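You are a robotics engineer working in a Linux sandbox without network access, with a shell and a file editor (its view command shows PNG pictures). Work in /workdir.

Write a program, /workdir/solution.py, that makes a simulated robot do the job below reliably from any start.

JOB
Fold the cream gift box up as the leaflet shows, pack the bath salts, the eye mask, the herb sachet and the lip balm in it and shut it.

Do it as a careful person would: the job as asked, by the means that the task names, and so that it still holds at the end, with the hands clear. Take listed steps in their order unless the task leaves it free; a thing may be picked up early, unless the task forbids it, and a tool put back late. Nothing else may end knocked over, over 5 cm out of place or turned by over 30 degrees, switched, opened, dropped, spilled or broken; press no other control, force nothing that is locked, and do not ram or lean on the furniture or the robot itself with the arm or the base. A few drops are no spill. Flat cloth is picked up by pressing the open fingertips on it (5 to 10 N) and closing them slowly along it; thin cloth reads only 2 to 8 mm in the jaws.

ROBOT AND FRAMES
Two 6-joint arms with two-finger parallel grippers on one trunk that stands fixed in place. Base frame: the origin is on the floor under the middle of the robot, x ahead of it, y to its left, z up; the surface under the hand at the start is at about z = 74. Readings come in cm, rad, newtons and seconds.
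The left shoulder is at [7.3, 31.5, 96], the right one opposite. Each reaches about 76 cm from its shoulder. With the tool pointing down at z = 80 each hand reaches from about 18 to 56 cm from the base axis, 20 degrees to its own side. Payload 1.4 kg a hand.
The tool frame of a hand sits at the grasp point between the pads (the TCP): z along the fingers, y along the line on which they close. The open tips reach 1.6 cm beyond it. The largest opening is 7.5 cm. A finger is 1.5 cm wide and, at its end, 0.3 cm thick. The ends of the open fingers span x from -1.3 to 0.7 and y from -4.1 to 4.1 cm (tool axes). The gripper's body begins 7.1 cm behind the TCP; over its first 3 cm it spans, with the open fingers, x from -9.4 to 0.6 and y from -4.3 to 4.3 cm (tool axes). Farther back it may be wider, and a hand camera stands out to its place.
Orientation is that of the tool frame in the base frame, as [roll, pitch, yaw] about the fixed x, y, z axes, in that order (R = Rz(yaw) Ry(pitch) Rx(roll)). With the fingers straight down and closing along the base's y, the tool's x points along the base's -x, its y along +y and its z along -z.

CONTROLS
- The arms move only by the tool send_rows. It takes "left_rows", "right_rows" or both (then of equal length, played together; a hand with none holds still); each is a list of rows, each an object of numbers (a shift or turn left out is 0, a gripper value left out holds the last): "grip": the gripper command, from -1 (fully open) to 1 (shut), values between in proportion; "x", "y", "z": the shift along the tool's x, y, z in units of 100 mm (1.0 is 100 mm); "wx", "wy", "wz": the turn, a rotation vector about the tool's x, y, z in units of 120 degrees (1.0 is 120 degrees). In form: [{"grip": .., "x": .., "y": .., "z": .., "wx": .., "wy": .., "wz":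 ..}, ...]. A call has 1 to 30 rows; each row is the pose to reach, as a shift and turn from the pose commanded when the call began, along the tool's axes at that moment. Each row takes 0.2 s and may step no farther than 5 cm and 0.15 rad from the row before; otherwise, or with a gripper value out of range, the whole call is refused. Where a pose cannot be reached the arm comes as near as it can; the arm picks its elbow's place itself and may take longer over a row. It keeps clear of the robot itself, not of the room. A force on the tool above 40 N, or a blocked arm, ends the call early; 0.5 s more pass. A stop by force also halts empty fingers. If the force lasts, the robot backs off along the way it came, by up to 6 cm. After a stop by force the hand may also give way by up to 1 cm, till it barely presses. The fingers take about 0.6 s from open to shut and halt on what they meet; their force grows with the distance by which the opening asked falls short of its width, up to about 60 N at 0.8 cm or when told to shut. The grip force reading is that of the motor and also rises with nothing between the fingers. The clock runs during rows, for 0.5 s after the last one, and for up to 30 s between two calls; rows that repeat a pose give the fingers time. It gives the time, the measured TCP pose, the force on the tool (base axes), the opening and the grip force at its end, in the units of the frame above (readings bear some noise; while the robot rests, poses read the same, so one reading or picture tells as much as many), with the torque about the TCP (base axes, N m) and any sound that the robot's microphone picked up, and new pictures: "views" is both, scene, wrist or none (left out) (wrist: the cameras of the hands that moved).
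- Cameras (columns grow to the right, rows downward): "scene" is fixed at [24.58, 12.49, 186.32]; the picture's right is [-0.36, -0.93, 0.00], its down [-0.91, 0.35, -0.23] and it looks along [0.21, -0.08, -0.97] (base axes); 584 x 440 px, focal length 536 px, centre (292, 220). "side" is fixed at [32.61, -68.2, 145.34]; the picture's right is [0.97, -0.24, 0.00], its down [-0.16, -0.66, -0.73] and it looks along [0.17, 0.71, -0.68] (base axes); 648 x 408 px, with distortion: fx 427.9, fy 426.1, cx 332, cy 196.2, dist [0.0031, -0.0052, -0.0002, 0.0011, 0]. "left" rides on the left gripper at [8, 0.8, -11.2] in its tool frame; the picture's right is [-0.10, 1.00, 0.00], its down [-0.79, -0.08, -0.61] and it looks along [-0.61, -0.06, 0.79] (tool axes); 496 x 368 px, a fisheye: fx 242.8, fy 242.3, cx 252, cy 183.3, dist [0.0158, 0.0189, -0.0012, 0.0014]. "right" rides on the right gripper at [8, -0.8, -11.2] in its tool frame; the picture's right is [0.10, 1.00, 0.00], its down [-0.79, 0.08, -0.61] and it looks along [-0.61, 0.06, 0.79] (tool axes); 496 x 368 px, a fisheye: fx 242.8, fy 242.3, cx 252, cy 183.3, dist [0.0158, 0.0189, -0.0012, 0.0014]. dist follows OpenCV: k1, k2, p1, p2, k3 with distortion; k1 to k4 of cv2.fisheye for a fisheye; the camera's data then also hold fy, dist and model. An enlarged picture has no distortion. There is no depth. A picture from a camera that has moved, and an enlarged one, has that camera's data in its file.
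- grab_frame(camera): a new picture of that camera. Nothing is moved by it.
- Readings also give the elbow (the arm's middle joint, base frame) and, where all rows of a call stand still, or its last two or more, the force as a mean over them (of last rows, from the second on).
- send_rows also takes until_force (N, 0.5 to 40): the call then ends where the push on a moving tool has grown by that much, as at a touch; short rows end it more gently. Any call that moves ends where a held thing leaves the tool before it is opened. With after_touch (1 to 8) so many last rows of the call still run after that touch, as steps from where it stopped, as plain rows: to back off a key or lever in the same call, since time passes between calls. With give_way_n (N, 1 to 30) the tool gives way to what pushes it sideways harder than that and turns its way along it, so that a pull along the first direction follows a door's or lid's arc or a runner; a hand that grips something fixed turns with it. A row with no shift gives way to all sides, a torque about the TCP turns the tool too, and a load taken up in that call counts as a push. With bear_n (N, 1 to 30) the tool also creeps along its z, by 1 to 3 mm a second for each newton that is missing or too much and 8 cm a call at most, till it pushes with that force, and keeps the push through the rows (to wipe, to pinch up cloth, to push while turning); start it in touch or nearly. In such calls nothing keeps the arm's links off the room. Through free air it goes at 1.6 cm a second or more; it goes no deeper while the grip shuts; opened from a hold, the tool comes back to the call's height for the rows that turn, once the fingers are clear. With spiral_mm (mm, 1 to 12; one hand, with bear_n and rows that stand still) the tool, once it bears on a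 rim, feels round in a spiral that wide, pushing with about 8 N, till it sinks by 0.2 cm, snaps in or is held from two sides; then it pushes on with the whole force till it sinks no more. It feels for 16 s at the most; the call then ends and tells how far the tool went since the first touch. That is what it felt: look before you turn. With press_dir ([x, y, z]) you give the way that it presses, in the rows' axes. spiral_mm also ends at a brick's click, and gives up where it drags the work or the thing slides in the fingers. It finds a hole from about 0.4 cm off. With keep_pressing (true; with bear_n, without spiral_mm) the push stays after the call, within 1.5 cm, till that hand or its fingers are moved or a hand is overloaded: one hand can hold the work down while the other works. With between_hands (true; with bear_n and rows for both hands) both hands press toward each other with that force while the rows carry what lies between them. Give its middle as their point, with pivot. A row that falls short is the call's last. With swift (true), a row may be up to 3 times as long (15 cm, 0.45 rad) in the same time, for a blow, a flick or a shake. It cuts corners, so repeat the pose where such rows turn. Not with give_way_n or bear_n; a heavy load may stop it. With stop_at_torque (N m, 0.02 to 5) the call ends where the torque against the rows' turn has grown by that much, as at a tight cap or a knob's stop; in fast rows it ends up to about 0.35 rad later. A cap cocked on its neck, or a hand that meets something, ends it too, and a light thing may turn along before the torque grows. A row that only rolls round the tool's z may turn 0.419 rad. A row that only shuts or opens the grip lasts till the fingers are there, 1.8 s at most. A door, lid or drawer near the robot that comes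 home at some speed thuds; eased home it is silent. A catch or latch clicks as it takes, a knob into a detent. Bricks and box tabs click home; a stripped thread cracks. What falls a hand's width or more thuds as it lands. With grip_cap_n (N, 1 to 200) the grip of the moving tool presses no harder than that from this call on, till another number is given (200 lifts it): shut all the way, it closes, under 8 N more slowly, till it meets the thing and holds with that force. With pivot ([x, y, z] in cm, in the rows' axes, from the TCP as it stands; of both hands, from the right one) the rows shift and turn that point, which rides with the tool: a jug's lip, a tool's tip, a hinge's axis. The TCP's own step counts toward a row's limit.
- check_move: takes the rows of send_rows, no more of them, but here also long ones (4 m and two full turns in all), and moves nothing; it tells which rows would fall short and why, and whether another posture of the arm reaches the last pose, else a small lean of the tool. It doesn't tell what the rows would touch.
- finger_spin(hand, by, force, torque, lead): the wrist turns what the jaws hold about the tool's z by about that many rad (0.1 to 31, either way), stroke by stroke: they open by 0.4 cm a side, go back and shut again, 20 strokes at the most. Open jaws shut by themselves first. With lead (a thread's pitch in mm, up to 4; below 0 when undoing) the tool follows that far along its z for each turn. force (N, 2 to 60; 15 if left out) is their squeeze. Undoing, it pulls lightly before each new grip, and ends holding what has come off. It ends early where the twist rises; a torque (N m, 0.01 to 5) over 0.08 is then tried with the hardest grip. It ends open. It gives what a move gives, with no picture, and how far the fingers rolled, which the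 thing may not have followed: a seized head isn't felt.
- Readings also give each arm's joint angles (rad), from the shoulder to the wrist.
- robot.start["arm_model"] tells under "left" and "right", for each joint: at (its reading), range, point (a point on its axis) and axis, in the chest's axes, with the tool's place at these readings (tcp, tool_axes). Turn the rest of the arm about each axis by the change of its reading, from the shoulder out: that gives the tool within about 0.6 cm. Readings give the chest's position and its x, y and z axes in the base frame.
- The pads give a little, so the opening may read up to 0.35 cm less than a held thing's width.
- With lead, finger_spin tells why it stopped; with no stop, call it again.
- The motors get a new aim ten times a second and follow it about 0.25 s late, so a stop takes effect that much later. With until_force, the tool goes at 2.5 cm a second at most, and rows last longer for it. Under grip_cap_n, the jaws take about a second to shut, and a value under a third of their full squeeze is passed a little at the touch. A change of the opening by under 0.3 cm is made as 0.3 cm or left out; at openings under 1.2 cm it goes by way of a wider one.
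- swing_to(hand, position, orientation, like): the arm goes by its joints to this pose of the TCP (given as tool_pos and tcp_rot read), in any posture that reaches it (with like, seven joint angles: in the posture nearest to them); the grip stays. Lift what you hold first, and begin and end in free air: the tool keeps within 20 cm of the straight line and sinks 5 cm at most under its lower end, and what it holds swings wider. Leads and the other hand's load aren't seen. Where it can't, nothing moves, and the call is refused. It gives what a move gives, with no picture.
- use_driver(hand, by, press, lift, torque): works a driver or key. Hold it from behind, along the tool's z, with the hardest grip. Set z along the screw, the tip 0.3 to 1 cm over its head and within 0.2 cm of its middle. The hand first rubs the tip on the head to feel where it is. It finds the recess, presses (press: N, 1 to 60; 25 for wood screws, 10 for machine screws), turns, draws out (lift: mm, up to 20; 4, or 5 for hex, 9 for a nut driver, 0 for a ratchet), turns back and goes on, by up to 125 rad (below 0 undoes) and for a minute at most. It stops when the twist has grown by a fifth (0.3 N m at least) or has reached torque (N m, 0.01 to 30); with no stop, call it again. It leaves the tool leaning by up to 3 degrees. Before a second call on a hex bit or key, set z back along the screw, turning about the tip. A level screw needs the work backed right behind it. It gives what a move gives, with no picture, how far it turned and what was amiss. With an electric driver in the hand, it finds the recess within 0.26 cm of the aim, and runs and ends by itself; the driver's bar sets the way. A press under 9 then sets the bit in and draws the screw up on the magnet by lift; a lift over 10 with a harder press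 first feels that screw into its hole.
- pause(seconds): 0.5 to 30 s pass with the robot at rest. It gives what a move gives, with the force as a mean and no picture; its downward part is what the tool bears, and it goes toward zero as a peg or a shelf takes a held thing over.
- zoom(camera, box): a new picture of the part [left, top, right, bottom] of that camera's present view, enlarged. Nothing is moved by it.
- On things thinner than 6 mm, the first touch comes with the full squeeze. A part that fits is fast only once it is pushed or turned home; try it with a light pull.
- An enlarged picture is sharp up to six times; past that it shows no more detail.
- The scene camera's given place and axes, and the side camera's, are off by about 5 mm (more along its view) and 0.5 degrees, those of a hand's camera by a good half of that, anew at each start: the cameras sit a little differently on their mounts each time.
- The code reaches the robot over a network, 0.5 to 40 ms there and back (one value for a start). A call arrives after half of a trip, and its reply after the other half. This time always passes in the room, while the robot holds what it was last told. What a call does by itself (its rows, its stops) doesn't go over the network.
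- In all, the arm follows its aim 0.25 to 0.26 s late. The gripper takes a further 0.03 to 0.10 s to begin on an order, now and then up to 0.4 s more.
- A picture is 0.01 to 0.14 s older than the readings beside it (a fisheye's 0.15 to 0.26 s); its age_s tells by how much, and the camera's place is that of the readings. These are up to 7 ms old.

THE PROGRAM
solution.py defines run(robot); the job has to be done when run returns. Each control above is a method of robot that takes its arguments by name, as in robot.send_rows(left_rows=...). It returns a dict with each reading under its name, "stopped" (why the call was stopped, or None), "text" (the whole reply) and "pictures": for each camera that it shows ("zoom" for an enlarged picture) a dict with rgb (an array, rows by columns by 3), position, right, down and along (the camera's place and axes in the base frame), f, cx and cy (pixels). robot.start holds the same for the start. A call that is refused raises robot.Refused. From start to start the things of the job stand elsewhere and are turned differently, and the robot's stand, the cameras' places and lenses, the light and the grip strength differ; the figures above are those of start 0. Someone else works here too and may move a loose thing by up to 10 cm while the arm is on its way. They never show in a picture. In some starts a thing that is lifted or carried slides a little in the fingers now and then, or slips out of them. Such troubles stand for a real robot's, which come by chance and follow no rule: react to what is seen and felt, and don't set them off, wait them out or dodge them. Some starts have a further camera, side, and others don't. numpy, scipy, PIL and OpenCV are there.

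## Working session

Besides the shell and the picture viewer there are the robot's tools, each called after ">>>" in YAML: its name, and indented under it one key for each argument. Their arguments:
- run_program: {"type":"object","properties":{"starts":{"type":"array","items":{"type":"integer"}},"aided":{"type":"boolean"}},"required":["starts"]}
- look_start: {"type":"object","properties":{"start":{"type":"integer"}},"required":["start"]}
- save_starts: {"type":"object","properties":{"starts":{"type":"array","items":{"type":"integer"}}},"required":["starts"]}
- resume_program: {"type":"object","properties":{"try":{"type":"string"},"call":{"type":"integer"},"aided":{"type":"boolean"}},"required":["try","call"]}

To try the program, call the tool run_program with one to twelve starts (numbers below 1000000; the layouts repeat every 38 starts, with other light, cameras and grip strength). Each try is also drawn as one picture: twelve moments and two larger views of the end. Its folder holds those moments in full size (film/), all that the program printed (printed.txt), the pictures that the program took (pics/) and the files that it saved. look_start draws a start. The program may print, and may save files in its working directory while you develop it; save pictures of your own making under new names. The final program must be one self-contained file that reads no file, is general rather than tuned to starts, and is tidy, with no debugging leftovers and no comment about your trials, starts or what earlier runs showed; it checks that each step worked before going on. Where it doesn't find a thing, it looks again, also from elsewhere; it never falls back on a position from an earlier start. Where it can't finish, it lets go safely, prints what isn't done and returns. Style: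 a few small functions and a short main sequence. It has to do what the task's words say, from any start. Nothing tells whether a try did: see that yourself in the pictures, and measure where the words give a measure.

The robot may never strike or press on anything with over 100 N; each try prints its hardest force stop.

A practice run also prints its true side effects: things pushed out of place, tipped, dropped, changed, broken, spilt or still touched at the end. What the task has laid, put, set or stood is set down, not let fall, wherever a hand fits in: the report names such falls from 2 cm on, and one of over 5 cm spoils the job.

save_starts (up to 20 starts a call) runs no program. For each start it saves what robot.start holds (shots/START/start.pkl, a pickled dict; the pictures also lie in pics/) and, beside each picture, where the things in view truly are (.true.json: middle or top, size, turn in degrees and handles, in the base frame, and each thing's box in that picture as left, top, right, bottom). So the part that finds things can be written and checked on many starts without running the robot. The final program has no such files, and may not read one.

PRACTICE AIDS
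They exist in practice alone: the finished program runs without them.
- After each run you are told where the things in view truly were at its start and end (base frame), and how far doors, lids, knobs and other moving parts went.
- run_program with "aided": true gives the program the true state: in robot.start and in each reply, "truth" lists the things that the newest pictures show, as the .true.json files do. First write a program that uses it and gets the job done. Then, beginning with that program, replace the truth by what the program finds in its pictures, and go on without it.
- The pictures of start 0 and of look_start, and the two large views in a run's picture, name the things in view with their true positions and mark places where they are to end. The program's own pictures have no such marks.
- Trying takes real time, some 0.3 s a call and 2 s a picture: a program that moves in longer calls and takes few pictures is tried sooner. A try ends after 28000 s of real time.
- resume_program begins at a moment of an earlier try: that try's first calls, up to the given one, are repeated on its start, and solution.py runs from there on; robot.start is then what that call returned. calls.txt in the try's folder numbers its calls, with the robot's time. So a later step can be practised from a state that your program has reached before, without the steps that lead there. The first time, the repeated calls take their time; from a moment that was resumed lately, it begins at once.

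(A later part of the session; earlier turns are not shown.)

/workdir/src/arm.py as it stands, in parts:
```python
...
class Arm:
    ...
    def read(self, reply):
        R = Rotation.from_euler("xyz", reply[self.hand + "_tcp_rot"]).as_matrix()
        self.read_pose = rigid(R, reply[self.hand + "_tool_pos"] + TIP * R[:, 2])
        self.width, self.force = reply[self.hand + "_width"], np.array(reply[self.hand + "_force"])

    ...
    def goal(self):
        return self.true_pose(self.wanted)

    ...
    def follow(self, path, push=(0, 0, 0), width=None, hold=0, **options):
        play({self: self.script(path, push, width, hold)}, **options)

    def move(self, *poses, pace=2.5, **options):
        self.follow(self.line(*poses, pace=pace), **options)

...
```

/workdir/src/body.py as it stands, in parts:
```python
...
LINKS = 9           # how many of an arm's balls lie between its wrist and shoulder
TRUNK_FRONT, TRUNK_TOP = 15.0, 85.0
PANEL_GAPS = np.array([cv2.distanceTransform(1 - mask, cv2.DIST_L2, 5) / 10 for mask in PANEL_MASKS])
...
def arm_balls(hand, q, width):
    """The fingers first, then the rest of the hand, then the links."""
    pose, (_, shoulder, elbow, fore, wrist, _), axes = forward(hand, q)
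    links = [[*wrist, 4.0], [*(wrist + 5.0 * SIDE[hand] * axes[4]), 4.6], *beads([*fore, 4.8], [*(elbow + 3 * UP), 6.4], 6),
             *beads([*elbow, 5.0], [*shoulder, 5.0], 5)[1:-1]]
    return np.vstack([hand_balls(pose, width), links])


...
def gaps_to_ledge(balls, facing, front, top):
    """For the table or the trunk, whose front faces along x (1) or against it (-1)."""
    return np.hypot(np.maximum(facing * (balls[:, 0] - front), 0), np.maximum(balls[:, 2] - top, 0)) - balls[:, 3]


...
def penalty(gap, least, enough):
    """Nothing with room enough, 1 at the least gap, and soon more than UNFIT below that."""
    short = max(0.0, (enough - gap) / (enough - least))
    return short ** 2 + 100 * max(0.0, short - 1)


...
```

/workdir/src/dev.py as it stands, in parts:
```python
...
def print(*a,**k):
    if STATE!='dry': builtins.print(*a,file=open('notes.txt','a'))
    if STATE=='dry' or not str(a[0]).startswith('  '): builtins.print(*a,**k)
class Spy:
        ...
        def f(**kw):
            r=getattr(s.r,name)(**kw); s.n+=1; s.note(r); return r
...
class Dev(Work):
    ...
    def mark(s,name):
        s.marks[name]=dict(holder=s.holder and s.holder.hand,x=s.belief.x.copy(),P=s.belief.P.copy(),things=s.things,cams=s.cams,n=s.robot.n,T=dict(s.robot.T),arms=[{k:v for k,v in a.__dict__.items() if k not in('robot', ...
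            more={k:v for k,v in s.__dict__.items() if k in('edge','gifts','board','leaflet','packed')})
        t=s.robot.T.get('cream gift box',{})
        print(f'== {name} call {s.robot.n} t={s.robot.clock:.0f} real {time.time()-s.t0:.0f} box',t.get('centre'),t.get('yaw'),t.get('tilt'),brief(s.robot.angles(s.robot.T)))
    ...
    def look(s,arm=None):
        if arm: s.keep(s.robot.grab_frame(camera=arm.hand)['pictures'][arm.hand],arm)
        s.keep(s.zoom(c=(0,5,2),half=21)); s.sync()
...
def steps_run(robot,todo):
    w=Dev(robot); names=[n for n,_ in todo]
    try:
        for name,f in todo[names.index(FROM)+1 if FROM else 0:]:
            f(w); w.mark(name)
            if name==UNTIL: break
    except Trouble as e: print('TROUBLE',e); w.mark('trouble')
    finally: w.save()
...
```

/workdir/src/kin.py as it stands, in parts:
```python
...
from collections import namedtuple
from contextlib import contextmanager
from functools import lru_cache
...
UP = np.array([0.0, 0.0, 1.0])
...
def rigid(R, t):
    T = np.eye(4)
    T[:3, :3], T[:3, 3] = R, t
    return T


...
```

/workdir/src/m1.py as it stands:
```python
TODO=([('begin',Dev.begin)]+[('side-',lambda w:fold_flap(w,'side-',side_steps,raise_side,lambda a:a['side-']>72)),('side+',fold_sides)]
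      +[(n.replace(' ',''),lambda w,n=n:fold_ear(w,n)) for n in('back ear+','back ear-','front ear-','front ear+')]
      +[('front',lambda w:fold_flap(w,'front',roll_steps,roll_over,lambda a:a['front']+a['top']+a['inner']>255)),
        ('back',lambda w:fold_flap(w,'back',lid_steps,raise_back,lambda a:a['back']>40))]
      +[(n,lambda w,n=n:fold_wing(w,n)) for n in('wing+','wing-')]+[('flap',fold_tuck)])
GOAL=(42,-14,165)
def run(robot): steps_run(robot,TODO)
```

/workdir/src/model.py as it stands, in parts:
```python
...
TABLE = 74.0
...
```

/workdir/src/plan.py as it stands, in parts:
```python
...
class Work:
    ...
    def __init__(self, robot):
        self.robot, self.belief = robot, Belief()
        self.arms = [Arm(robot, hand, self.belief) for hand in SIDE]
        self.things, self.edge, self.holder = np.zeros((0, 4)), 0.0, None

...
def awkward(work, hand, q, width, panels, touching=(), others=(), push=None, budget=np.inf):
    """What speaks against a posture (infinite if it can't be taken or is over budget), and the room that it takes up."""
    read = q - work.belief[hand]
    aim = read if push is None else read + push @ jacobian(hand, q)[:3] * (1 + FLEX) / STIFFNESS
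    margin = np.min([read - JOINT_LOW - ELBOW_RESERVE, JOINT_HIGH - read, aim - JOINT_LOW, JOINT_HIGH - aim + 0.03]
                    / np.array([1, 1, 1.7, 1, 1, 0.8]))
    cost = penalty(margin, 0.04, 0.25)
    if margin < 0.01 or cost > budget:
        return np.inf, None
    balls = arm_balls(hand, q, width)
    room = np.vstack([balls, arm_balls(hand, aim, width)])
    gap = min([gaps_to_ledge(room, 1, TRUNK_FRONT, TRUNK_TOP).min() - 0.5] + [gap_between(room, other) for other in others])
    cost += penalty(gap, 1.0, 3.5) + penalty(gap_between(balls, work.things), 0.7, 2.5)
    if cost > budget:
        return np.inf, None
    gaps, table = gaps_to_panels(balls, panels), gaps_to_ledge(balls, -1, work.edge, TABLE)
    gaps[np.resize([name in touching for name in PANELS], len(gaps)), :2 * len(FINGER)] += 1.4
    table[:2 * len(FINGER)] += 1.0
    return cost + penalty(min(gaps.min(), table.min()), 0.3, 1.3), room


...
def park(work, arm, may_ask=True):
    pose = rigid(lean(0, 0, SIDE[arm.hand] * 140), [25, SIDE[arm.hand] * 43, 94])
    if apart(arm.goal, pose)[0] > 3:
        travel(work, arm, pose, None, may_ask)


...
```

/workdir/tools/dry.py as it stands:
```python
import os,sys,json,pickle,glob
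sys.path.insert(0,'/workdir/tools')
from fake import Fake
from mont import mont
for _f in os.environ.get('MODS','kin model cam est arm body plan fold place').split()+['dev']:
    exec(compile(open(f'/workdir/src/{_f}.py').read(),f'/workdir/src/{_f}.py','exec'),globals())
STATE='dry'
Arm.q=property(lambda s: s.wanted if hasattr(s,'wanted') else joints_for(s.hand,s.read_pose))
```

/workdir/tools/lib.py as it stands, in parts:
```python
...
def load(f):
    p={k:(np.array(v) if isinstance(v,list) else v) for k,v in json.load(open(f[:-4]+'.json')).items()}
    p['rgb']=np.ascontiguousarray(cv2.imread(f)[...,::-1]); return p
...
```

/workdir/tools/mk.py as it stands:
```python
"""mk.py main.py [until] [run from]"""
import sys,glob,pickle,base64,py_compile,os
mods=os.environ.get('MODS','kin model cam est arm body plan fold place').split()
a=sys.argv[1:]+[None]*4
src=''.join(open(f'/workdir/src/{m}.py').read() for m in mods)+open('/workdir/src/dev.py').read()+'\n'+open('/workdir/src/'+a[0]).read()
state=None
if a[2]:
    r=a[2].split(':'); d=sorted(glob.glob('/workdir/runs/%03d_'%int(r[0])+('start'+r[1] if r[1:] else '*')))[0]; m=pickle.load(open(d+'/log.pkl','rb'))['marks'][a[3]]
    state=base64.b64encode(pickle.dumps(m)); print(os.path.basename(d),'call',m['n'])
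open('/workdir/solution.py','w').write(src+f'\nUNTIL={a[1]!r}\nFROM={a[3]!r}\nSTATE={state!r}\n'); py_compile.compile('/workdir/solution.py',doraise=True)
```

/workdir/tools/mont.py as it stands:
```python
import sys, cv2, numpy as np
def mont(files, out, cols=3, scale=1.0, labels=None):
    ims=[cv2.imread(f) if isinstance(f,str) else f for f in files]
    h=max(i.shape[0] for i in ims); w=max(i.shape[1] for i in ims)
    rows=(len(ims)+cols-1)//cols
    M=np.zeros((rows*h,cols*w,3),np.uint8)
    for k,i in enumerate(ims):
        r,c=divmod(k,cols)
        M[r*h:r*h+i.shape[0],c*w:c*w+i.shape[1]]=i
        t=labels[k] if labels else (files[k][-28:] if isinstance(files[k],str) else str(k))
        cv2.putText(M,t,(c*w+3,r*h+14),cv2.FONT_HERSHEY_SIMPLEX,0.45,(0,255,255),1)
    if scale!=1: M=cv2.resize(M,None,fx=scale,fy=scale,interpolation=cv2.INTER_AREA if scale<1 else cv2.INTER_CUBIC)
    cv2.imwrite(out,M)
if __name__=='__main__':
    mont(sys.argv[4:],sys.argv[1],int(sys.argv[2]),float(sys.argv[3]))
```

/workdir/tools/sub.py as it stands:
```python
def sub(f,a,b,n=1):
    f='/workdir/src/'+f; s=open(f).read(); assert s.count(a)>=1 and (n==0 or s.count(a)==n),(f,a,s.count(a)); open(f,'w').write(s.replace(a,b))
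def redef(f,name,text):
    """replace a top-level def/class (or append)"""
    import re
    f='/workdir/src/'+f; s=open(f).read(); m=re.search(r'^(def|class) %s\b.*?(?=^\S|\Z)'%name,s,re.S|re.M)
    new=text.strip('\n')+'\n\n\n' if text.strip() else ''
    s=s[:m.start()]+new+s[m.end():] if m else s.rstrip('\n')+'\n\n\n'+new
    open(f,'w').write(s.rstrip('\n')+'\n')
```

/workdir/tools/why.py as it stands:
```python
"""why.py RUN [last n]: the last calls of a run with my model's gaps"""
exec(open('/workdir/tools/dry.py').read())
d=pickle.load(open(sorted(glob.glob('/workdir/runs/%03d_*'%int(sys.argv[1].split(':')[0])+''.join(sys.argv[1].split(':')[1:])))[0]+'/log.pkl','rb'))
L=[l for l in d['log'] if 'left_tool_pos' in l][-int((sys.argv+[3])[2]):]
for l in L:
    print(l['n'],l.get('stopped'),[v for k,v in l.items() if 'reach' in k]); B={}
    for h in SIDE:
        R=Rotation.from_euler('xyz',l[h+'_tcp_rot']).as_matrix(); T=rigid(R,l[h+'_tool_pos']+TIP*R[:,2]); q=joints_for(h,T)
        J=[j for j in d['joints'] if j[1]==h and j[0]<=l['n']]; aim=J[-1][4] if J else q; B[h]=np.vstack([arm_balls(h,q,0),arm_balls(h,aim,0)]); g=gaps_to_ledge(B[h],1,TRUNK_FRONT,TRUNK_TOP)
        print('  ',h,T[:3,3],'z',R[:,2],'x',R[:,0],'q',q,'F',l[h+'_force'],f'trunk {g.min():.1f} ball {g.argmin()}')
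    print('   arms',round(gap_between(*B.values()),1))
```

```bash
cd /workdir && cut -c1-130 runs/047_start37/notes.txt | head -70
```

```text
  plan 2.9 at [ 34.4   -6.1  176.01] left (0, 30, -1, 33) pin [10.6 -2.5] [0.05 0.2  0.98] [ 0.2  0.9 -0.2] 3.0s
  aim 0.65 [-0.   -0.07  0.33]
   82 0>-0 [-8.72 -0.09  1.14] lack [-0.23 -0.04  0.55] F [0. 0. 0.]
   83 33>32 [-5.53 -0.29 10.69] lack [0.27 0.16 0.34] F [0. 0. 0.]
   84 33>32 [-5.53 -0.29 10.69] lack [0.27 0.16 0.34] F [0. 0. 0.]
  plan 2.9 at [ 37.   -12.   160.01] left (3, 1, 24) pin [-3.  0.] [-0.23  0.46  0.86] [ 0.4  0.9 -0.4] 7.6s
  aim 0.73 [-0.03 -0.05  0.14]
  slid True [ 37.   -12.    74.   160.01] [ 37.1  -11.6   74.   160.01]
  plan 2.8 at [ 37.1  -11.6  160.01] left (3, 1, 24) pin [-3.  0.] [-0.23  0.46  0.86] [ 0.4  0.9 -0.4] 7.7s
TROUBLE a move was stopped: row 25 (row 25: the arm would meet the robot's body; short by 0.5 cm and 0.0 rad)
== trouble call 108 t=207 real 111 box [37.1, -11.6, 74.1] 160.0 0 s+=11 s-=79 fE-=-1 wing+=1 bE-=-1
```

```bash
cd /workdir && python3 tools/why.py 47 3; sed -n 106,109p runs/047_start37/calls.txt
```

```text
106 None []
   left [25.45 43.28 94.22] z [ 0.01  0.03 -1.  ] x [-0.78  0.63  0.01] q [-0.42 -0.09  2.    1.21  1.59 -1.1 ] F [0.4, -0.7, 1.6] trunk 12.6 ball 55
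   right [ 39.81 -12.97  73.92] z [-0.06  0.49 -0.87] x [-0.59 -0.72 -0.36] q [ 0.29  0.73  1.81  0.5   1.07 -0.63] F [1.0, 3.1, 22.7] trunk 10.4 ball 111
   arms 45.0
107 None []
   left [25.45 43.28 94.22] z [ 0.01  0.03 -1.  ] x [-0.78  0.63  0.01] q [-0.42 -0.09  2.    1.21  1.59 -1.1 ] F [-0.5, -0.4, 2.1] trunk 12.6 ball 55
   right [ 39.36 -12.71  73.9 ] z [-0.07  0.49 -0.87] x [-0.6  -0.72 -0.36] q [ 0.3   0.73  1.81  0.51  1.06 -0.62] F [6.9, -2.1, 23.1] trunk 10.4 ball 111
   arms 44.9
108 None ["row 25 (row 25: the arm would meet the robot's body; short by 0.5 cm and 0.0 rad)"]
   left [23.96 -4.43 75.67] z [ 0.02 -0.44 -0.9 ] x [ 0.36  0.84 -0.41] q [ 1.08  0.48  2.17  0.07  1.38 -0.82] F [-0.6, 2.2, 3.1] trunk 2.2 ball 36
   right [ 39.35 -12.72  73.89] z [-0.07  0.49 -0.87] x [-0.6  -0.72 -0.36] q [ 0.3   0.73  1.82  0.5   1.06 -0.63] F [6.1, -1.1, 24.0] trunk 10.4 ball 111
   arms 10.9
106 200.0 s send_rows
107 201.0 s send_rows
108 206.6 s send_rows
```

```bash
cd /workdir && ls runs/*/trunk.pkl; cat > /tmp/b.py <<'E'
exec(open('/workdir/tools/dry.py').read())
D=pickle.load(open(glob.glob('/workdir/runs/*/trunk.pkl')[-1],'rb'))
R=[]
for q,t in D:
    if 'every row' in t or ('no clear' in t and 'body' in t):
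        B=arm_balls('left',q,0); g=gaps_to_ledge(B,1,TRUNK_FRONT,TRUNK_TOP); R.append((0 if 'every row' in t else 1,g.min(),g.argmin(),*B[g.argmin(),:3]))
R=np.array(R)
for name,ids in dict(finger=range(30),palm=range(30,39),motor=range(39,41),cam=range(41,45),w=range(45,60)).items():
    m=np.isin(R[:,2],ids); print(name,'hit:',np.sort(R[m&(R[:,0]==1),1])[-5:],'clear:',np.sort(R[m&(R[:,0]==0),1])[:5])
print(R[(R[:,0]==1)&(R[:,1]>1)])
E
python3 /tmp/b.py
```

```text
runs/036_start2/trunk.pkl
finger hit: [-0.07  1.14] clear: [1.42 2.08 2.74 2.96 3.  ]
palm hit: [-0.69 -0.16 -0.03  0.05  0.16] clear: [1.05 1.44 1.5  1.66 1.83]
motor hit: [] clear: [1.85]
cam hit: [-0.56 -0.15 -0.11 -0.06  0.82] clear: [0.13 0.42 0.45 0.47 0.68]
w hit: [-1.61 -1.26 -1.12 -0.09  0.26] clear: [1.02 1.15 1.28 2.56 3.23]
[[  1.     1.14  29.    17.25 -16.88  85.93]]
```

```bash
cd /workdir && sed -i 's/TRUNK_FRONT, TRUNK_TOP = 15.0, 85.0/TRUNK_FRONT, TRUNK_TOP = 15.0, 87.0/' src/body.py && python3 tools/mk.py m1.py frontear+ 39:37 side-
```

```text
039_start37 call 67
```

>>> resume_program:
  try: "039_start37"
  call: 67
  aided: true

```text
start 37: the program ran to its end; ended at 206 s after 41 calls; force stops 0; side effects: gift box is still touched; picture: runs/048_start37/film.png
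truly, at the start (base frame, cm): cream gift box middle [34.3, -6.1, 74.1], turned 176.0 degrees; bath salts middle [38.8, 39.3, 76.2], turned -179.0 degrees; cream gift box inside top [34.3, -6.3, 74.3], turned 176.0 degrees; eye mask middle [38.2, 31.7, 76.1], turned 176.0 degrees; herb sachet middle [37.7, 16.5, 76.1], turned 175.0 degrees; lip balm middle [38.3, 24.1, 76.2], turned -178.0 degrees; gift board middle [38.4, 27.9, 74.6], turned 178.0 degrees; cream gift box right side middle [23.3, -5.3, 74.1], turned to 0.0 degrees (shut 90.0, open 0.0); cream gift box right front ear middle [24.0, 5.1, 74.1], turned to -0.0 degrees (shut 90.0, open 0.0); cream gift box front wall middle [35.1, 4.2, 74.1], turned to -0.0 degrees (shut 90.0, open 0.0); cream gift box right back ear middle [22.5, -15.6, 74.1], turned to 0.0 degrees (shut 90.0, open 0.0); cream gift box wall top middle [35.3, 7.0, 74.1], turned to -0.0 degrees (shut 90.0, open 0.0); cream gift box back wall middle [33.6, -16.5, 74.1], turned to -0.0 degrees (shut 90.0, open 0.0); cream gift box inner wall middle [35.5, 9.7, 74.1], turned to 0.0 degrees (shut 90.0, open 0.0); cream gift box left side middle [45.4, -6.9, 74.1], turned to 0.0 degrees (shut 90.0, open 0.0); cream gift box left front ear middle [46.2, 3.6, 74.1], turned to -0.0 degrees (shut 90.0, open 0.0)
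truly, at the end (base frame, cm): cream gift box middle [37.2, -11.7, 74.1], turned 160.0 degrees; bath salts middle [38.8, 39.3, 76.2], turned -179.0 degrees; cream gift box inside top [37.1, -11.8, 74.3], turned 160.0 degrees; eye mask middle [38.2, 31.7, 76.1], turned 176.0 degrees; herb sachet middle [37.7, 16.5, 76.1], turned 175.0 degrees; lip balm middle [38.3, 24.1, 76.2], turned -178.0 degrees; cream gift box left side middle [45.7, -14.8, 76.6], turned to 79.2 degrees (shut 90.0, open 0.0); cream gift box right side middle [26.8, -7.9, 74.6], turned to 11.3 degrees (shut 90.0, open 0.0); cream gift box right front ear middle [30.4, 2.0, 74.6], turned to 0.1 degrees (shut 90.0, open 0.0); cream gift box back wall middle [33.6, -21.4, 74.1], turned to 0.0 degrees (shut 90.0, open 0.0); cream gift box left back ear middle [42.2, -24.5, 76.5], turned to -1.0 degrees (shut 90.0, open 0.0); cream gift box front wall middle [40.7, -1.9, 74.2], turned to 0.4 degrees (shut 90.0, open 0.0); cream gift box left front ear middle [49.4, -5.0, 76.5], turned to -0.9 degrees (shut 90.0, open 0.0); cream gift box wall top middle [41.7, 0.7, 74.2], turned to -0.0 degrees (shut 90.0, open 0.0); cream gift box right back ear middle [23.2, -17.6, 74.6], turned to 0.1 degrees (shut 90.0, open 0.0); cream gift box inner wall middle [42.6, 3.2, 74.2], turned to -0.0 degrees (shut 90.0, open 0.0)
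truly, parts that move: cream gift box right side turns from 90 (shut) to 0 (open) degrees: 0 at the start, 0 to 32 on the way, 11.3 at the end; cream gift box right front ear turns from 90 (shut) to 0 (open) degrees: -0 at the start, -0 to 0.1 on the way, 0.1 at the end; cream gift box front wall turns from 90 (shut) to 0 (open) degrees: -0 at the start, -0 to 2.2 on the way, 0.4 at the end; cream gift box right back ear turns from 90 (shut) to 0 (open) degrees: 0 at the start, 0 to 0.1 on the way, 0.1 at the end; cream gift box wall top turns from 90 (shut) to 0 (open) degrees: -0 at the start, -0 to -0 on the way, -0 at the end; cream gift box back wall turns from 90 (shut) to 0 (open) degrees: -0 at the start, -0 to 4.2 on the way, 0 at the end; cream gift box inner wall turns from 90 (shut) to 0 (open) degrees: 0 at the start, 0 to 0 on the way, -0 at the end; cream gift box left side turns from 90 (shut) to 0 (open) degrees: 0 at the start, 0 to 85.4 on the way, 79.2 at the end
TROUBLE a move was stopped: row 27 (row 27: the arm would meet the robot's body; short by 0.6 cm and 0.0 rad)
== trouble call 108 t=206 real 106 box [37.2, -11.7, 74.1] 160.0 0 s+=11 s-=79 fE-=-1 wing+=1 bE-=-1
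```

```bash
cd /workdir && cut -c1-130 runs/048_start37/notes.txt | head -70
```

```text
  plan 2.9 at [ 34.4   -6.1  176.01] left (0, 30, -1, 33) pin [10.6 -2.5] [0.05 0.2  0.98] [ 0.2  0.9 -0.2] 2.9s
  aim 0.65 [-0.14  0.13  0.56]
   82 0>0 [-8.83 -0.32  1.19] lack [-0.11  0.19  0.51] F [0. 0. 0.]
   83 33>32 [-5.74 -0.49 10.78] lack [0.48 0.36 0.25] F [0. 0. 0.]
   84 33>32 [-5.74 -0.49 10.78] lack [0.48 0.36 0.25] F [0. 0. 0.]
  plan 3.1 at [ 37.   -12.   160.01] left (3, 1, 24) pin [-3.  0.] [-0.23  0.46  0.86] [ 0.4  0.9 -0.4] 7.7s
  aim 0.72 [-0.01 -0.06  0.12]
  slid True [ 37.   -12.    74.   160.01] [ 37.2  -11.7   74.   160.01]
  plan 3.0 at [ 37.2  -11.7  160.01] left (3, 1, 24) pin [-3. -0.] [-0.23  0.46  0.86] [ 0.4  0.9 -0.4] 7.3s
TROUBLE a move was stopped: row 27 (row 27: the arm would meet the robot's body; short by 0.6 cm and 0.0 rad)
== trouble call 108 t=206 real 106 box [37.2, -11.7, 74.1] 160.0 0 s+=11 s-=79 fE-=-1 wing+=1 bE-=-1
```

```bash
cd /workdir && python3 - <<'E'
import sys; sys.path.insert(0,'tools')
from sub import *
sub('body.py','15.0, 87.0','15.8, 86.0')
sub('plan.py','self.things, self.edge, self.holder = np.zeros((0, 4)), 0.0, None','self.things, self.edge, self.holder, self.caution = np.zeros((0, 4)), 0.0, None, 0.0')
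sub('plan.py','cost += penalty(gap, 1.0, 3.5)','cost += penalty(gap - work.caution, 1.0, 3.5)')
redef('plan.py','withdraw','''
def withdraw(work):
    """Both hands let go, draw back and go to their parking places."""
    work.holder = None
    for arm in work.arms:
        with suppress(Trouble):
            arm.follow([arm.q] * 3, width=2.5 if 0.1 < arm.width < 2.2 else None)
            if arm.goal[2, 3] < TABLE + 12:
                arm.move(arm.goal @ rigid(np.eye(3), -3 * UP), pace=1.0)
    for arm in work.arms + work.arms[:1]:
        with suppress(Trouble):
            park(work, arm, False)
''')
redef('plan.py','persist','''
def persist(work, job):
    """Does a job; after a mishap the hands withdraw, and it is taken up again with a fresh look and more room."""
    for work.caution in (0.0, 0.5, 1.0):
        try:
            return job(work)
        except Trouble as trouble:
            print("Taking it up again:", trouble)
            withdraw(work)
            work.look()
    job(work)
''')
sub('kin.py','import contextmanager','import contextmanager, suppress')
sub('dev.py','            f(w); w.mark(name)','            persist(w,f); w.mark(name)')
E
python3 tools/mk.py m1.py frontear+ 39:37 side-
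```

```text
039_start37 call 67
```

>>> resume_program:
  try: "039_start37"
  call: 67
  aided: true

```text
start 37: the program ran to its end; ended at 426 s after 165 calls; force stops 0; side effects: gift box lid is still touched; picture: runs/049_start37/film.png
truly, at the start (base frame, cm): cream gift box middle [34.3, -6.1, 74.1], turned 176.0 degrees; bath salts middle [38.8, 39.3, 76.2], turned -179.0 degrees; cream gift box inside top [34.3, -6.3, 74.3], turned 176.0 degrees; eye mask middle [38.2, 31.7, 76.1], turned 176.0 degrees; herb sachet middle [37.7, 16.5, 76.1], turned 175.0 degrees; lip balm middle [38.3, 24.1, 76.2], turned -178.0 degrees; gift board middle [38.4, 27.9, 74.6], turned 178.0 degrees; cream gift box right side middle [23.3, -5.3, 74.1], turned to 0.0 degrees (shut 90.0, open 0.0); cream gift box right front ear middle [24.0, 5.1, 74.1], turned to -0.0 degrees (shut 90.0, open 0.0); cream gift box front wall middle [35.1, 4.2, 74.1], turned to -0.0 degrees (shut 90.0, open 0.0); cream gift box right back ear middle [22.5, -15.6, 74.1], turned to 0.0 degrees (shut 90.0, open 0.0); cream gift box wall top middle [35.3, 7.0, 74.1], turned to -0.0 degrees (shut 90.0, open 0.0); cream gift box back wall middle [33.6, -16.5, 74.1], turned to -0.0 degrees (shut 90.0, open 0.0); cream gift box inner wall middle [35.5, 9.7, 74.1], turned to 0.0 degrees (shut 90.0, open 0.0); cream gift box left side middle [45.4, -6.9, 74.1], turned to 0.0 degrees (shut 90.0, open 0.0); cream gift box left front ear middle [46.2, 3.6, 74.1], turned to -0.0 degrees (shut 90.0, open 0.0)
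truly, at the end (base frame, cm): cream gift box middle [36.5, -12.6, 74.2], turned -157.0 degrees; bath salts middle [38.8, 39.3, 76.2], turned -179.0 degrees; cream gift box inside top [36.5, -12.8, 74.3], turned -157.0 degrees; eye mask middle [38.2, 31.7, 76.1], turned 176.0 degrees; herb sachet middle [37.7, 16.5, 76.1], turned 175.0 degrees; lip balm middle [38.3, 24.1, 76.2], turned -178.0 degrees; cream gift box lid middle [44.4, -31.2, 74.1], turned to 0.5 degrees (shut 90.0, open 0.0); cream gift box right front ear middle [27.2, -7.0, 76.9], turned to 65.3 degrees (shut 90.0, open 0.0); cream gift box back wall middle [40.5, -22.2, 74.2], turned to -0.6 degrees (shut 90.0, open 0.0); cream gift box left lid wing middle [53.8, -27.6, 74.2], turned to 0.1 degrees (shut 90.0, open 0.0); cream gift box left back ear middle [45.5, -17.5, 77.1], turned to 81.3 degrees (shut 90.0, open 0.0); cream gift box front wall middle [32.4, -3.1, 74.2], turned to 0.1 degrees (shut 90.0, open 0.0); cream gift box wall top middle [31.3, -0.5, 74.2], turned to -0.0 degrees (shut 90.0, open 0.0); cream gift box right side middle [28.2, -16.2, 76.6], turned to 82.1 degrees (shut 90.0, open 0.0); cream gift box inner wall middle [30.2, 2.0, 74.2], turned to 0.1 degrees (shut 90.0, open 0.0); cream gift box left front ear middle [39.0, -2.6, 77.1], turned to 77.0 degrees (shut 90.0, open 0.0)
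truly, parts that move: cream gift box right side turns from 90 (shut) to 0 (open) degrees: 0 at the start, 0 to 140.2 on the way, 82.1 at the end; cream gift box right front ear turns from 90 (shut) to 0 (open) degrees: -0 at the start, -11.8 to 114.7 on the way, 65.3 at the end; cream gift box front wall turns from 90 (shut) to 0 (open) degrees: -0 at the start, -1.1 to 2.2 on the way, 0.1 at the end; cream gift box right back ear turns from 90 (shut) to 0 (open) degrees: 0 at the start, -11.8 to 144.6 on the way, 83.4 at the end; cream gift box wall top turns from 90 (shut) to 0 (open) degrees: -0 at the start, -0.2 to 0.3 on the way, -0 at the end; cream gift box back wall turns from 90 (shut) to 0 (open) degrees: -0 at the start, -2.9 to 3.9 on the way, -0.6 at the end; cream gift box inner wall turns from 90 (shut) to 0 (open) degrees: 0 at the start, 0 to 0.7 on the way, 0.1 at the end; cream gift box left side turns from 90 (shut) to 0 (open) degrees: 0 at the start, 0 to 88 on the way, 79.6 at the end
== side+ call 140 t=232 real 113 box [36.3, -12.2, 74.1] -156.0 0 s+=82 fE+=-1 bE+=-1 s-=79 fE-=-1 wing+=1 bE-=-1
== backear+ call 160 t=280 real 167 box [36.3, -12.3, 74.2] -156.0 0 s+=82 fE+=-1 bE+=83 s-=79 fE-=-1 wing+=1 bE-=-1
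== backear- call 176 t=311 real 210 box [36.3, -12.3, 74.2] -156.0 0 s+=82 fE+=-1 bE+=83 s-=79 fE-=-1 wing+=1 bE-=81
Taking it up again: a move was stopped: row 3 (row 3: the arm would meet the other arm; short by 0.5 cm and 0.087 rad)
== frontear- call 216 t=397 real 300 box [36.5, -12.6, 74.2] -157.0 0 s+=82 fE+=-1 bE+=83 s-=80 fE-=77 wing+=1 bE-=81
== frontear+ call 232 t=426 real 336 box [36.5, -12.6, 74.2] -157.0 0 s+=82 fE+=65 bE+=83 b=-1 s-=80 fE-=77 wing+=1 bE-=81
```

```bash
cd /workdir && cut -c1-130 runs/049_start37/notes.txt | grep -v "^   1[0-3]" | head -70
```

```text
  plan 3.6 at [ 34.4   -6.1  176.01] left (0, 30, -1, 33) pin [10.6 -5. ] [0.05 0.2  0.98] [ 0.2  0.9 -0.2] 2.8s
  aim 0.68 [-0.16 -0.02  0.61]
   79 0>-0 [-8.85 -0.15  1.24] lack [-0.09  0.02  0.45] F [0. 0. 0.]
   80 33>32 [-5.64 -0.33 10.88] lack [0.38 0.2  0.15] F [0. 0. 0.]
   81 33>32 [-5.64 -0.33 10.88] lack [0.38 0.2  0.15] F [0. 0. 0.]
  plan 3.0 at [ 37.   -12.   190.01] right (-3, 1, -12) pin [3. 0.] [-0.14 -0.5   0.86] [ 1.  -0.3 -0. ] 0.4s
  aim 0.68 [-0.04 -0.1   0.11]
  slid True [ 37.   -12.    74.   190.01] [ 36.7  -11.6   74.   189.01]
  plan 8.9 at [ 36.7  -11.6  189.01] right (-3, 1, -24) pin [3. 0.] [-0.1  -0.36  0.93] [ 1.  -0.3 -0. ] 0.4s
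  plan 3.2 at [ 37.   -12.   190.01] right (-3, 1, -24) pin [3. 0.] [-0.1  -0.36  0.93] [ 1.  -0.3 -0. ] 0.3s
  plan 1.3 at [ 37.   -12.   205.02] right (-3, 1, -12) pin [3. 0.] [-0.27 -0.44  0.86] [ 0.9 -0.5 -0. ] 0.4s
  aim 0.82 [-0.06  0.19  0.2 ]
  slid True [ 37.   -12.    74.   205.02] [ 36.3  -12.1   74.   204.02]
  plan 1.8 at [ 36.3  -12.1  204.02] right (-3, 1, -12) pin [3. 0.] [-0.26 -0.45  0.86] [ 0.9 -0.5 -0. ] 0.4s
  aim 0.40 [-0.09  0.08  0.03]
== side+ call 140 t=232 real 113 box [36.3, -12.2, 74.1] -156.0 0 s+=82 fE+=-1 bE+=-1 s-=79 fE-=-1 wing+=1 bE-=-1
  plan 0.1 at [ 36.3  -12.2  204.02] right (1, 0, 0, 145) pin [ -4.  -15.5] [-0.17 -0.12  0.98] [-0.8 -0.6 -0.2] 0.7s
  aim 0.76 [-0.04  0.08  0.11]
   152 82>81 -1>-0 [ 8.95 10.07  1.97] lack [0.03 0.13 0.21] F [0. 0. 0.]
   154 87>86 145>145 [7.06 5.43 2.35] lack [ 0.19 -0.01 -0.07] F [0. 0. 0.]
   155 87>86 145>145 [7.06 5.43 2.35] lack [ 0.19 -0.01 -0.07] F [0. 0. 0.]
== backear+ call 160 t=280 real 167 box [36.3, -12.3, 74.2] -156.0 0 s+=82 fE+=-1 bE+=83 s-=79 fE-=-1 wing+=1 bE-=-1
  plan -0.7 at [ 36.3  -12.3  204.02] right (1, 0, 0, 145) pin stay 0.6s
  aim 0.49 [-0.02 -0.17 -0.6 ]
   168 79>78 -1>-2 [-8.93 12.06  2.15] lack [-0.19 -0.07 -0.01] F [0. 0. 0.]
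   170 87>87 145>141 [-6.11  4.11  2.57] lack [-0.11 -0.17 -0.24] F [0. 0. 0.]
   171 87>87 145>141 [-6.11  4.11  2.57] lack [-0.11 -0.17 -0.24] F [0. 0. 0.]
== backear- call 176 t=311 real 210 box [36.3, -12.3, 74.2] -156.0 0 s+=82 fE+=-1 bE+=83 s-=79 fE-=-1 wing+=1 bE-=81
  plan 1.5 at [ 36.3  -12.3  204.02] right (-1, 0, 0, 145) pin [ -4.  -15.5] [-0.05 -0.51  0.86] [-0.8 -0.5 -0.4] 1.4s
  aim 0.64 [ 0.08  0.54 -0.2 ]
   190 79>80 -1>-1 [ -9.02 -12.04   1.82] lack [-0.08  0.04  0.33] F [0. 0. 0.]
Taking it up again: a move was stopped: row 3 (row 3: the arm would meet the other arm; short by 0.5 cm and 0.087 rad)
  plan 1.6 at [ 36.5  -12.6  203.01] left (-1, 0, 0, 135) pin [-4. 17.] [0.06 0.2  0.98] [ 0.3  0.9 -0.2] 3.4s
  aim 0.57 [ 0.04  0.07 -0.23]
   208 79>78 1>1 [ -8.68 -12.04   2.11] lack [-0.25  0.04  0.07] F [0. 0. 0.]
   210 87>86 135>134 [-5.59 -4.16  2.77] lack [-0.04 -0.27 -0.41] F [0. 0. 0.]
   211 87>86 135>134 [-5.59 -4.16  2.77] lack [-0.04 -0.27 -0.41] F [0. 0. 0.]
== frontear- call 216 t=397 real 300 box [36.5, -12.6, 74.2] -157.0 0 s+=82 fE+=-1 bE+=83 s-=80 fE-=77 wing+=1 bE-=81
  plan 4.0 at [ 36.5  -12.6  203.01] left (1, 0, 0, 115) pin stay 0.8s
  aim 0.67 [-0.27 -0.27 -0.24]
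   224 82>81 -1>-0 [  8.74 -12.09   2.11] lack [0.25 0.09 0.07] F [0. 0. 0.]
   226 87>87 115>115 [ 4.46 -5.56  2.66] lack [ 0.28 -0.14 -0.25] F [0. 0. 0.]
   227 87>87 115>115 [ 4.46 -5.56  2.66] lack [ 0.28 -0.14 -0.25] F [0. 0. 0.]
== frontear+ call 232 t=426 real 336 box [36.5, -12.6, 74.2] -157.0 0 s+=82 fE+=65 bE+=83 b=-1 s-=80 fE-=77 wing+=1 bE-=81
```

View /workdir/runs/049_start37/film.png

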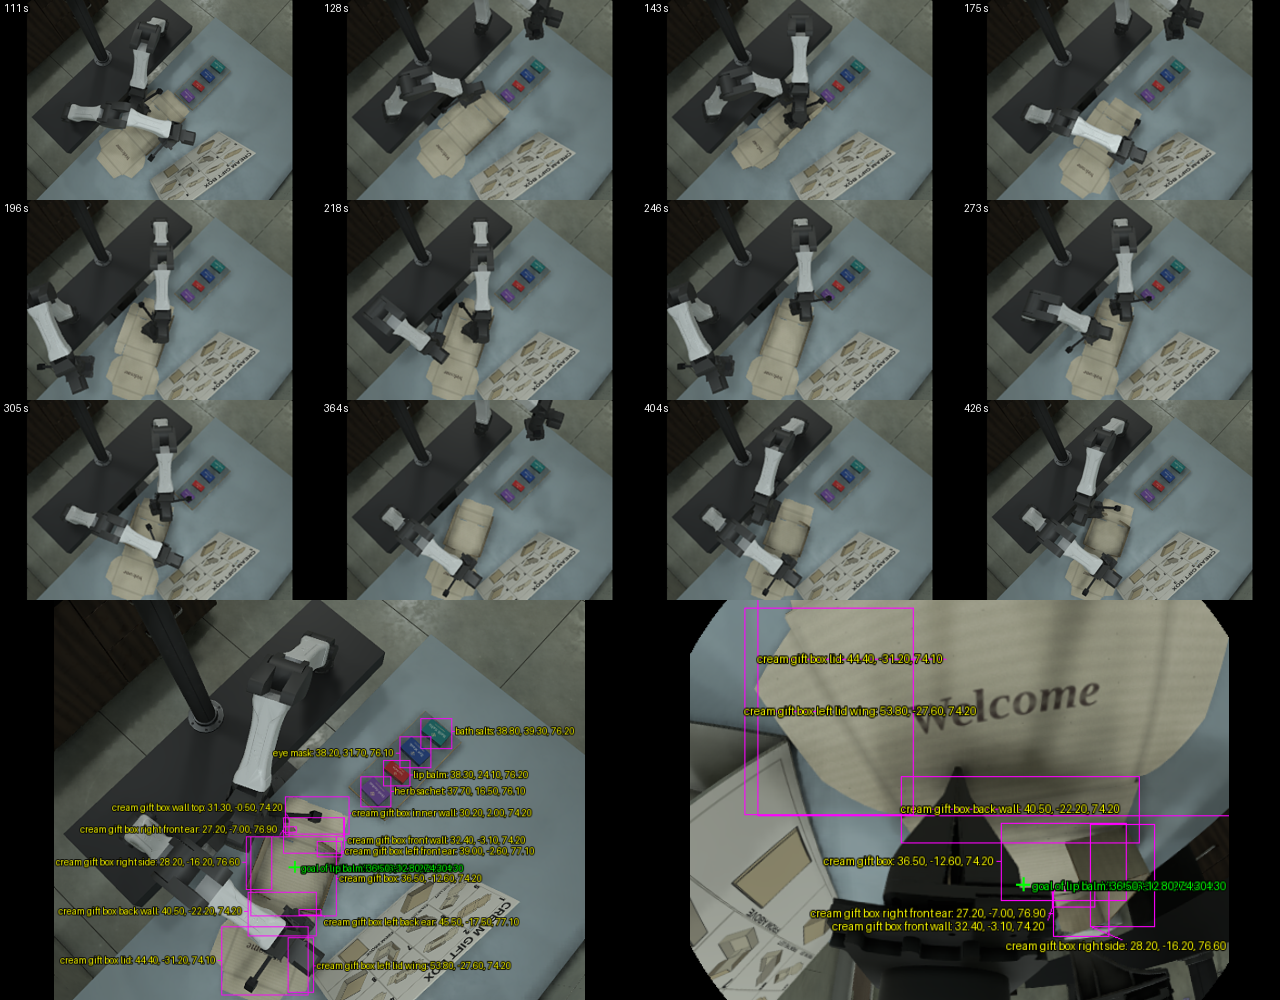

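```bash
cd /workdir
python3 tools/mk.py m1.py front 49 frontear+; python3 - <<'E'
import json,glob
n=0
for s in range(38):
    for c in ('scene','side','left','right'):
        try: T=json.load(open(f'/workdir/shots/{s}/pics/000_{c}.true.json'))['things']
        except: continue
        t=[t for t in T if 'leaflet' in t['name']]
        if t: print(s,t[0]['centre'],t[0]['size'],t[0]['yaw']); break
E
```

```text
049_start37 call 232
```

>>> resume_program:
  try: "049_start37"
  call: 232
  aided: true

```text
start 37: the program ran to its end; ended at 962 s after 370 calls; force stops 0; side effects: gift box is still touched; picture: runs/050_start37/film.png
truly, at the start (base frame, cm): cream gift box middle [34.3, -6.1, 74.1], turned 176.0 degrees; bath salts middle [38.8, 39.3, 76.2], turned -179.0 degrees; cream gift box inside top [34.3, -6.3, 74.3], turned 176.0 degrees; eye mask middle [38.2, 31.7, 76.1], turned 176.0 degrees; herb sachet middle [37.7, 16.5, 76.1], turned 175.0 degrees; lip balm middle [38.3, 24.1, 76.2], turned -178.0 degrees; gift board middle [38.4, 27.9, 74.6], turned 178.0 degrees; cream gift box right side middle [23.3, -5.3, 74.1], turned to 0.0 degrees (shut 90.0, open 0.0); cream gift box right front ear middle [24.0, 5.1, 74.1], turned to -0.0 degrees (shut 90.0, open 0.0); cream gift box front wall middle [35.1, 4.2, 74.1], turned to -0.0 degrees (shut 90.0, open 0.0); cream gift box right back ear middle [22.5, -15.6, 74.1], turned to 0.0 degrees (shut 90.0, open 0.0); cream gift box wall top middle [35.3, 7.0, 74.1], turned to -0.0 degrees (shut 90.0, open 0.0); cream gift box back wall middle [33.6, -16.5, 74.1], turned to -0.0 degrees (shut 90.0, open 0.0); cream gift box inner wall middle [35.5, 9.7, 74.1], turned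 to 0.0 degrees (shut 90.0, open 0.0); cream gift box left side middle [45.4, -6.9, 74.1], turned to 0.0 degrees (shut 90.0, open 0.0); cream gift box left front ear middle [46.2, 3.6, 74.1], turned to -0.0 degrees (shut 90.0, open 0.0)
truly, at the end (base frame, cm): cream gift box middle [36.0, -11.5, 74.1], turned 173.0 degrees; bath salts middle [38.8, 39.3, 76.2], turned -179.0 degrees; cream gift box inside top [35.9, -11.7, 74.3], turned 173.0 degrees; eye mask middle [38.2, 31.7, 76.1], turned 176.0 degrees; herb sachet middle [37.7, 16.5, 76.1], turned 175.0 degrees; lip balm middle [38.3, 24.1, 76.2], turned -178.0 degrees; cream gift box inner wall middle [37.8, 4.3, 74.2], turned to 0.0 degrees (shut 90.0, open 0.0); cream gift box back wall middle [34.8, -21.8, 74.2], turned to 0.0 degrees (shut 90.0, open 0.0); cream gift box right back ear middle [28.8, -18.7, 77.0], turned to 83.1 degrees (shut 90.0, open 0.0); cream gift box wall top middle [37.5, 1.5, 74.2], turned to -0.1 degrees (shut 90.0, open 0.0); cream gift box left back ear middle [41.4, -20.2, 77.1], turned to 81.1 degrees (shut 90.0, open 0.0); cream gift box front wall middle [37.2, -1.2, 74.2], turned to 0.0 degrees (shut 90.0, open 0.0); cream gift box right side middle [27.0, -10.5, 76.6], turned to 81.8 degrees (shut 90.0, open 0.0); cream gift box left side middle [45.0, -12.6, 76.6], turned to 79.5 degrees (shut 90.0, open 0.0); cream gift box right front ear middle [30.6, -2.0, 77.0], turned to 65.0 degrees (shut 90.0, open 0.0); cream gift box left front ear middle [43.2, -4.1, 77.1], turned to 76.7 degrees (shut 90.0, open 0.0)
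truly, parts that move: cream gift box right side turns from 90 (shut) to 0 (open) degrees: 0 at the start, 0 to 140.2 on the way, 81.8 at the end; cream gift box right front ear turns from 90 (shut) to 0 (open) degrees: -0 at the start, -11.8 to 114.7 on the way, 65 at the end; cream gift box front wall turns from 90 (shut) to 0 (open) degrees: -0 at the start, -1.1 to 14.3 on the way, 0 at the end; cream gift box right back ear turns from 90 (shut) to 0 (open) degrees: 0 at the start, -11.8 to 144.6 on the way, 83.1 at the end; cream gift box wall top turns from 90 (shut) to 0 (open) degrees: -0 at the start, -0.5 to 10.7 on the way, -0.1 at the end; cream gift box back wall turns from 90 (shut) to 0 (open) degrees: -0 at the start, -2.9 to 3.9 on the way, 0 at the end; cream gift box inner wall turns from 90 (shut) to 0 (open) degrees: 0 at the start, -0.3 to 9.7 on the way, 0 at the end; cream gift box left side turns from 90 (shut) to 0 (open) degrees: 0 at the start, 0 to 88 on the way, 79.5 at the end
Taking it up again: the front doesn't stay up
Taking it up again: the front doesn't stay up
Taking it up again: the front doesn't stay up
TROUBLE the front doesn't stay up
== trouble call 602 t=962 real 649 box [36.0, -11.5, 74.1] 173.0 0 s+=82 fE+=65 bE+=83 s-=80 fE-=77 wing+=1 bE-=81
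```

```bash
cd /workdir && cut -c1-130 runs/050_start37/notes.txt | head -70
```

```text
  plan 5.0 at [ 36.5  -12.6  203.01] left (0, 1, 0) pin [-0.  5.] [-0.06  0.51  0.86] [ 0.6  0.7 -0.4] 3.9s
  plan 1.5 at [ 37.   -12.   175.01] left (0, -1, -12) pin [0.  2.5] [0.23 0.3  0.93] [ 0.8 -0.6 -0. ] 5.6s
  aim 0.67 [-0.05 -0.33  0.02]
  slid True [ 37.   -12.    74.   175.01] [ 36.4  -11.7   74.   174.01]
  plan 1.6 at [ 36.4  -11.7  174.01] left (0, -1, -12) pin [-0.   2.5] [0.22 0.3  0.93] [ 0.8 -0.6 -0. ] 6.5s
  aim 0.91 [-0.16  0.36  0.26]
   253 0>0 0>-0 0>0 [  0.52 -19.21   0.11] lack [-0.51  0.03 -0.25] F [-0.4  1.   0. ]
   254 3>0 1>-0 1>0 [  0.13 -15.73   1.2 ] lack [-0.13 -2.53 -0.4 ] F [-0.  -5.   0.1]
  plan 0.5 at [ 36.4  -11.7  174.01] left (0, -1, -24) pin stay 0.1s
  aim 0.73 [ 0.05 -0.    0.01]
   261 0>0 0>-0 0>0 [  0.66 -19.68   0.32] lack [-0.65  0.5  -0.52] F [-0.5  1.5  0.3]
   262 3>0 1>-0 1>0 [ -0.11 -15.19   1.31] lack [ 0.11 -3.08 -0.56] F [ 0.  -5.   0.1]
  plan 1.2 at [ 36.4  -11.7  174.01] left (0, -1, -12) pin stay 0.2s
  aim 0.89 [-0.02  0.23  0.21]
   269 0>0 0>-0 0>0 [  0.34 -19.3    0.35] lack [-0.34  0.12 -0.55] F [-0.2  1.   0.3]
   270 3>0 1>-0 1>0 [ -0.1  -15.39   1.28] lack [ 0.1  -2.88 -0.53] F [-0.  -5.   0.1]
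  plan 1.3 at [ 36.4  -11.7  174.01] left (0, -1, -33) pin stay 0.2s
  aim 0.55 [ 0.02 -0.22 -0.18]
   277 0>0 0>-0 0>0 [  0.37 -19.58   0.44] lack [-0.37  0.4  -0.64] F [-0.2  1.3  0.4]
   278 3>0 1>0 1>0 [  0.45 -18.2    0.72] lack [-0.45 -0.06  0.03] F [-0.  -5.   0.1]
   279 6>1 2>0 2>0 [  0.31 -15.77   1.64] lack [-0.31 -2.42 -0.14] F [-0.1 -5.   0.4]
  plan 1.5 at [ 36.4  -11.7  174.01] left (0, -1, -24) pin stay 0.2s
  aim 0.61 [0.03 0.18 0.04]
   286 1>1 0>0 0>0 [  0.61 -19.39   0.38] lack [-0.6   0.21 -0.34] F [-0.5  1.2  0.1]
   287 4>1 1>0 1>0 [  0.39 -18.02   0.8 ] lack [-0.39 -0.23  0.16] F [-0.  -5.   0.1]
   288 7>4 2>2 2>2 [  0.38 -17.98   1.66] lack [-0.38 -0.19  0.01] F [-0.3 -4.8  0.8]
   289 10>6 3>4 3>4 [  0.39 -17.84   2.3 ] lack [-0.39 -0.19  0.07] F [-0.2 -4.8  0.7]
   290 13>8 4>6 4>5 [  0.39 -17.63   2.96] lack [-0.39 -0.22  0.1 ] F [-0.2 -4.9  0.8]
   291 16>10 5>7 5>6 [  0.4  -17.44   3.63] lack [-0.4  -0.18  0.11] F [-0.1 -4.9  0.8]
   292 19>0 6>-0 6>0 [  0.26 -14.85   4.13] lack [-0.26 -2.48  0.26] F [-0.1 -4.9  0.9]
  plan 2.1 at [ 36.4  -11.7  174.01] left (0, -1, -12) pin stay 0.2s
  aim 0.84 [ 0.06 -0.03  0.06]
   299 0>0 -0>-0 0>0 [  0.57 -19.45   0.28] lack [-0.57  0.27 -0.49] F [-0.4  1.2  0.3]
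   300 3>0 1>-0 1>0 [  0.33 -15.82   1.1 ] lack [-0.33 -2.44 -0.36] F [ 0.  -5.   0.1]
  plan 2.3 at [ 36.4  -11.7  174.01] left (0, -1, -33) pin stay 0.2s
  aim 0.55 [-0.09 -0.17 -0.01]
   307 0>0 -0>-0 0>0 [  0.07 -19.56   0.52] lack [-0.07  0.38 -0.72] F [0.1 1.3 0.5]
   308 3>0 1>-0 1>0 [  0.16 -18.19   0.67] lack [-0.16 -0.07  0.08] F [-0.  -5.   0.1]
   309 6>3 2>2 2>2 [  0.18 -18.13   1.51] lack [-0.18 -0.06 -0.02] F [-0.2 -4.9  0.6]
   310 10>5 3>4 3>3 [  0.2  -18.01   2.18] lack [-0.2  -0.06  0.05] F [-0.2 -4.9  0.6]
   311 13>7 4>5 4>5 [  0.2  -17.84   2.9 ] lack [-0.2  -0.04  0.06] F [-0.2 -4.9  0.8]
   312 16>9 5>7 5>6 [  0.21 -17.67   3.49] lack [-0.21  0.03  0.18] F [-0.2 -4.8  1. ]
   313 19>12 6>9 6>8 [  0.21 -17.35   4.28] lack [-0.21  0.    0.08] F [-0.5 -4.7  1.5]
   314 22>0 7>-0 7>-0 [  0.52 -14.9    4.74] lack [-0.52 -2.11  0.29] F [-0.4 -4.6  1.5]
Taking it up again: the front doesn't stay up
  plan 1.8 at [ 36.4  -11.6  174.01] left (0, -1, -12) pin [-0.   2.5] [0.22 0.3  0.93] [ 0.8 -0.6 -0. ] 6.2s
  aim 0.78 [0.05 0.03 0.09]
   332 0>0 -0>-0 -0>-0 [  0.54 -19.4    0.37] lack [-0.54  0.22 -0.56] F [-0.4  1.2  0.4]
   333 4>1 1>1 1>1 [  0.44 -18.23   0.82] lack [-0.44 -0.03 -0.06] F [-0.  -5.   0.1]
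   334 7>3 2>2 2>2 [  0.45 -18.17   1.56] lack [-0.45 -0.02 -0.05] F [-0.  -5.   0.3]
   335 10>6 3>4 3>4 [  0.47 -18.08   2.23] lack [-0.47  0.02  0.03] F [ 0.  -5.   0.4]
   336 13>7 4>6 4>5 [  0.47 -17.95   2.8 ] lack [-0.47  0.08  0.19] F [-0.  -5.   0.6]
   337 16>10 5>8 5>7 [  0.48 -17.7    3.65] lack [-0.48  0.07  0.05] F [-0.2 -4.8  1.2]
   338 20>12 6>9 5>8 [  0.48 -17.45   4.36] lack [-0.48  0.11  0.03] F [-0.2 -4.8  1.3]
   339 23>14 7>11 6>10 [  0.5  -17.17   4.99] lack [-0.5   0.18  0.07] F [-0.2 -4.7  1.5]
  plan 0.8 at [ 36.4  -11.6  174.01] left (0, -1, -24) pin stay 0.1s
  aim 0.59 [-0.02  0.14  0.14]
   347 0>0 -0>-0 -0>-0 [  0.47 -19.26   0.61] lack [-0.47  0.08 -0.79] F [-0.4  1.   0.6]
   348 4>1 1>0 1>0 [  0.56 -18.06   0.91] lack [-0.56 -0.2  -0.13] F [-0.  -5.   0.1]
   349 7>2 2>1 2>1 [  0.56 -18.01   1.34] lack [-0.56 -0.18  0.19] F [ 0.  -5.   0.3]
   350 10>5 3>3 3>3 [  0.58 -17.95   2.12] lack [-0.58 -0.1   0.15] F [-0.3 -4.8  0.9]
   351 13>7 4>5 4>4 [  0.59 -17.8    2.9 ] lack [-0.59 -0.07  0.11] F [-0.4 -4.7  1.3]
   352 17>9 5>6 4>6 [  0.58 -17.62   3.52] lack [-0.58 -0.01  0.2 ] F [-0.4 -4.6  1.4]
   353 20>11 6>8 5>7 [  0.6  -17.35   4.28] lack [-0.6   0.02  0.13] F [-0.5 -4.5  1.7]
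   354 23>14 7>10 6>9 [  0.61 -17.07   4.94] lack [-0.61  0.08  0.14] F [-0.5 -4.5  1.8]
  plan 1.6 at [ 36.4  -11.6  174.01] left (0, -1, -12) pin stay 3.0s
  aim 0.87 [ 0.03  0.01 -0.09]
   362 0>0 -0>-0 -0>-0 [  0.5  -19.41   0.39] lack [-0.5   0.23 -0.56] F [-0.4  1.2  0.4]
   363 4>1 1>0 1>0 [  0.4  -18.04   0.8 ] lack [-0.4  -0.22 -0.02] F [ 0.  -5.   0.1]
   364 7>3 2>2 2>2 [  0.4  -18.01   1.48] lack [-0.4  -0.18  0.05] F [ 0.  -5.   0.3]
```

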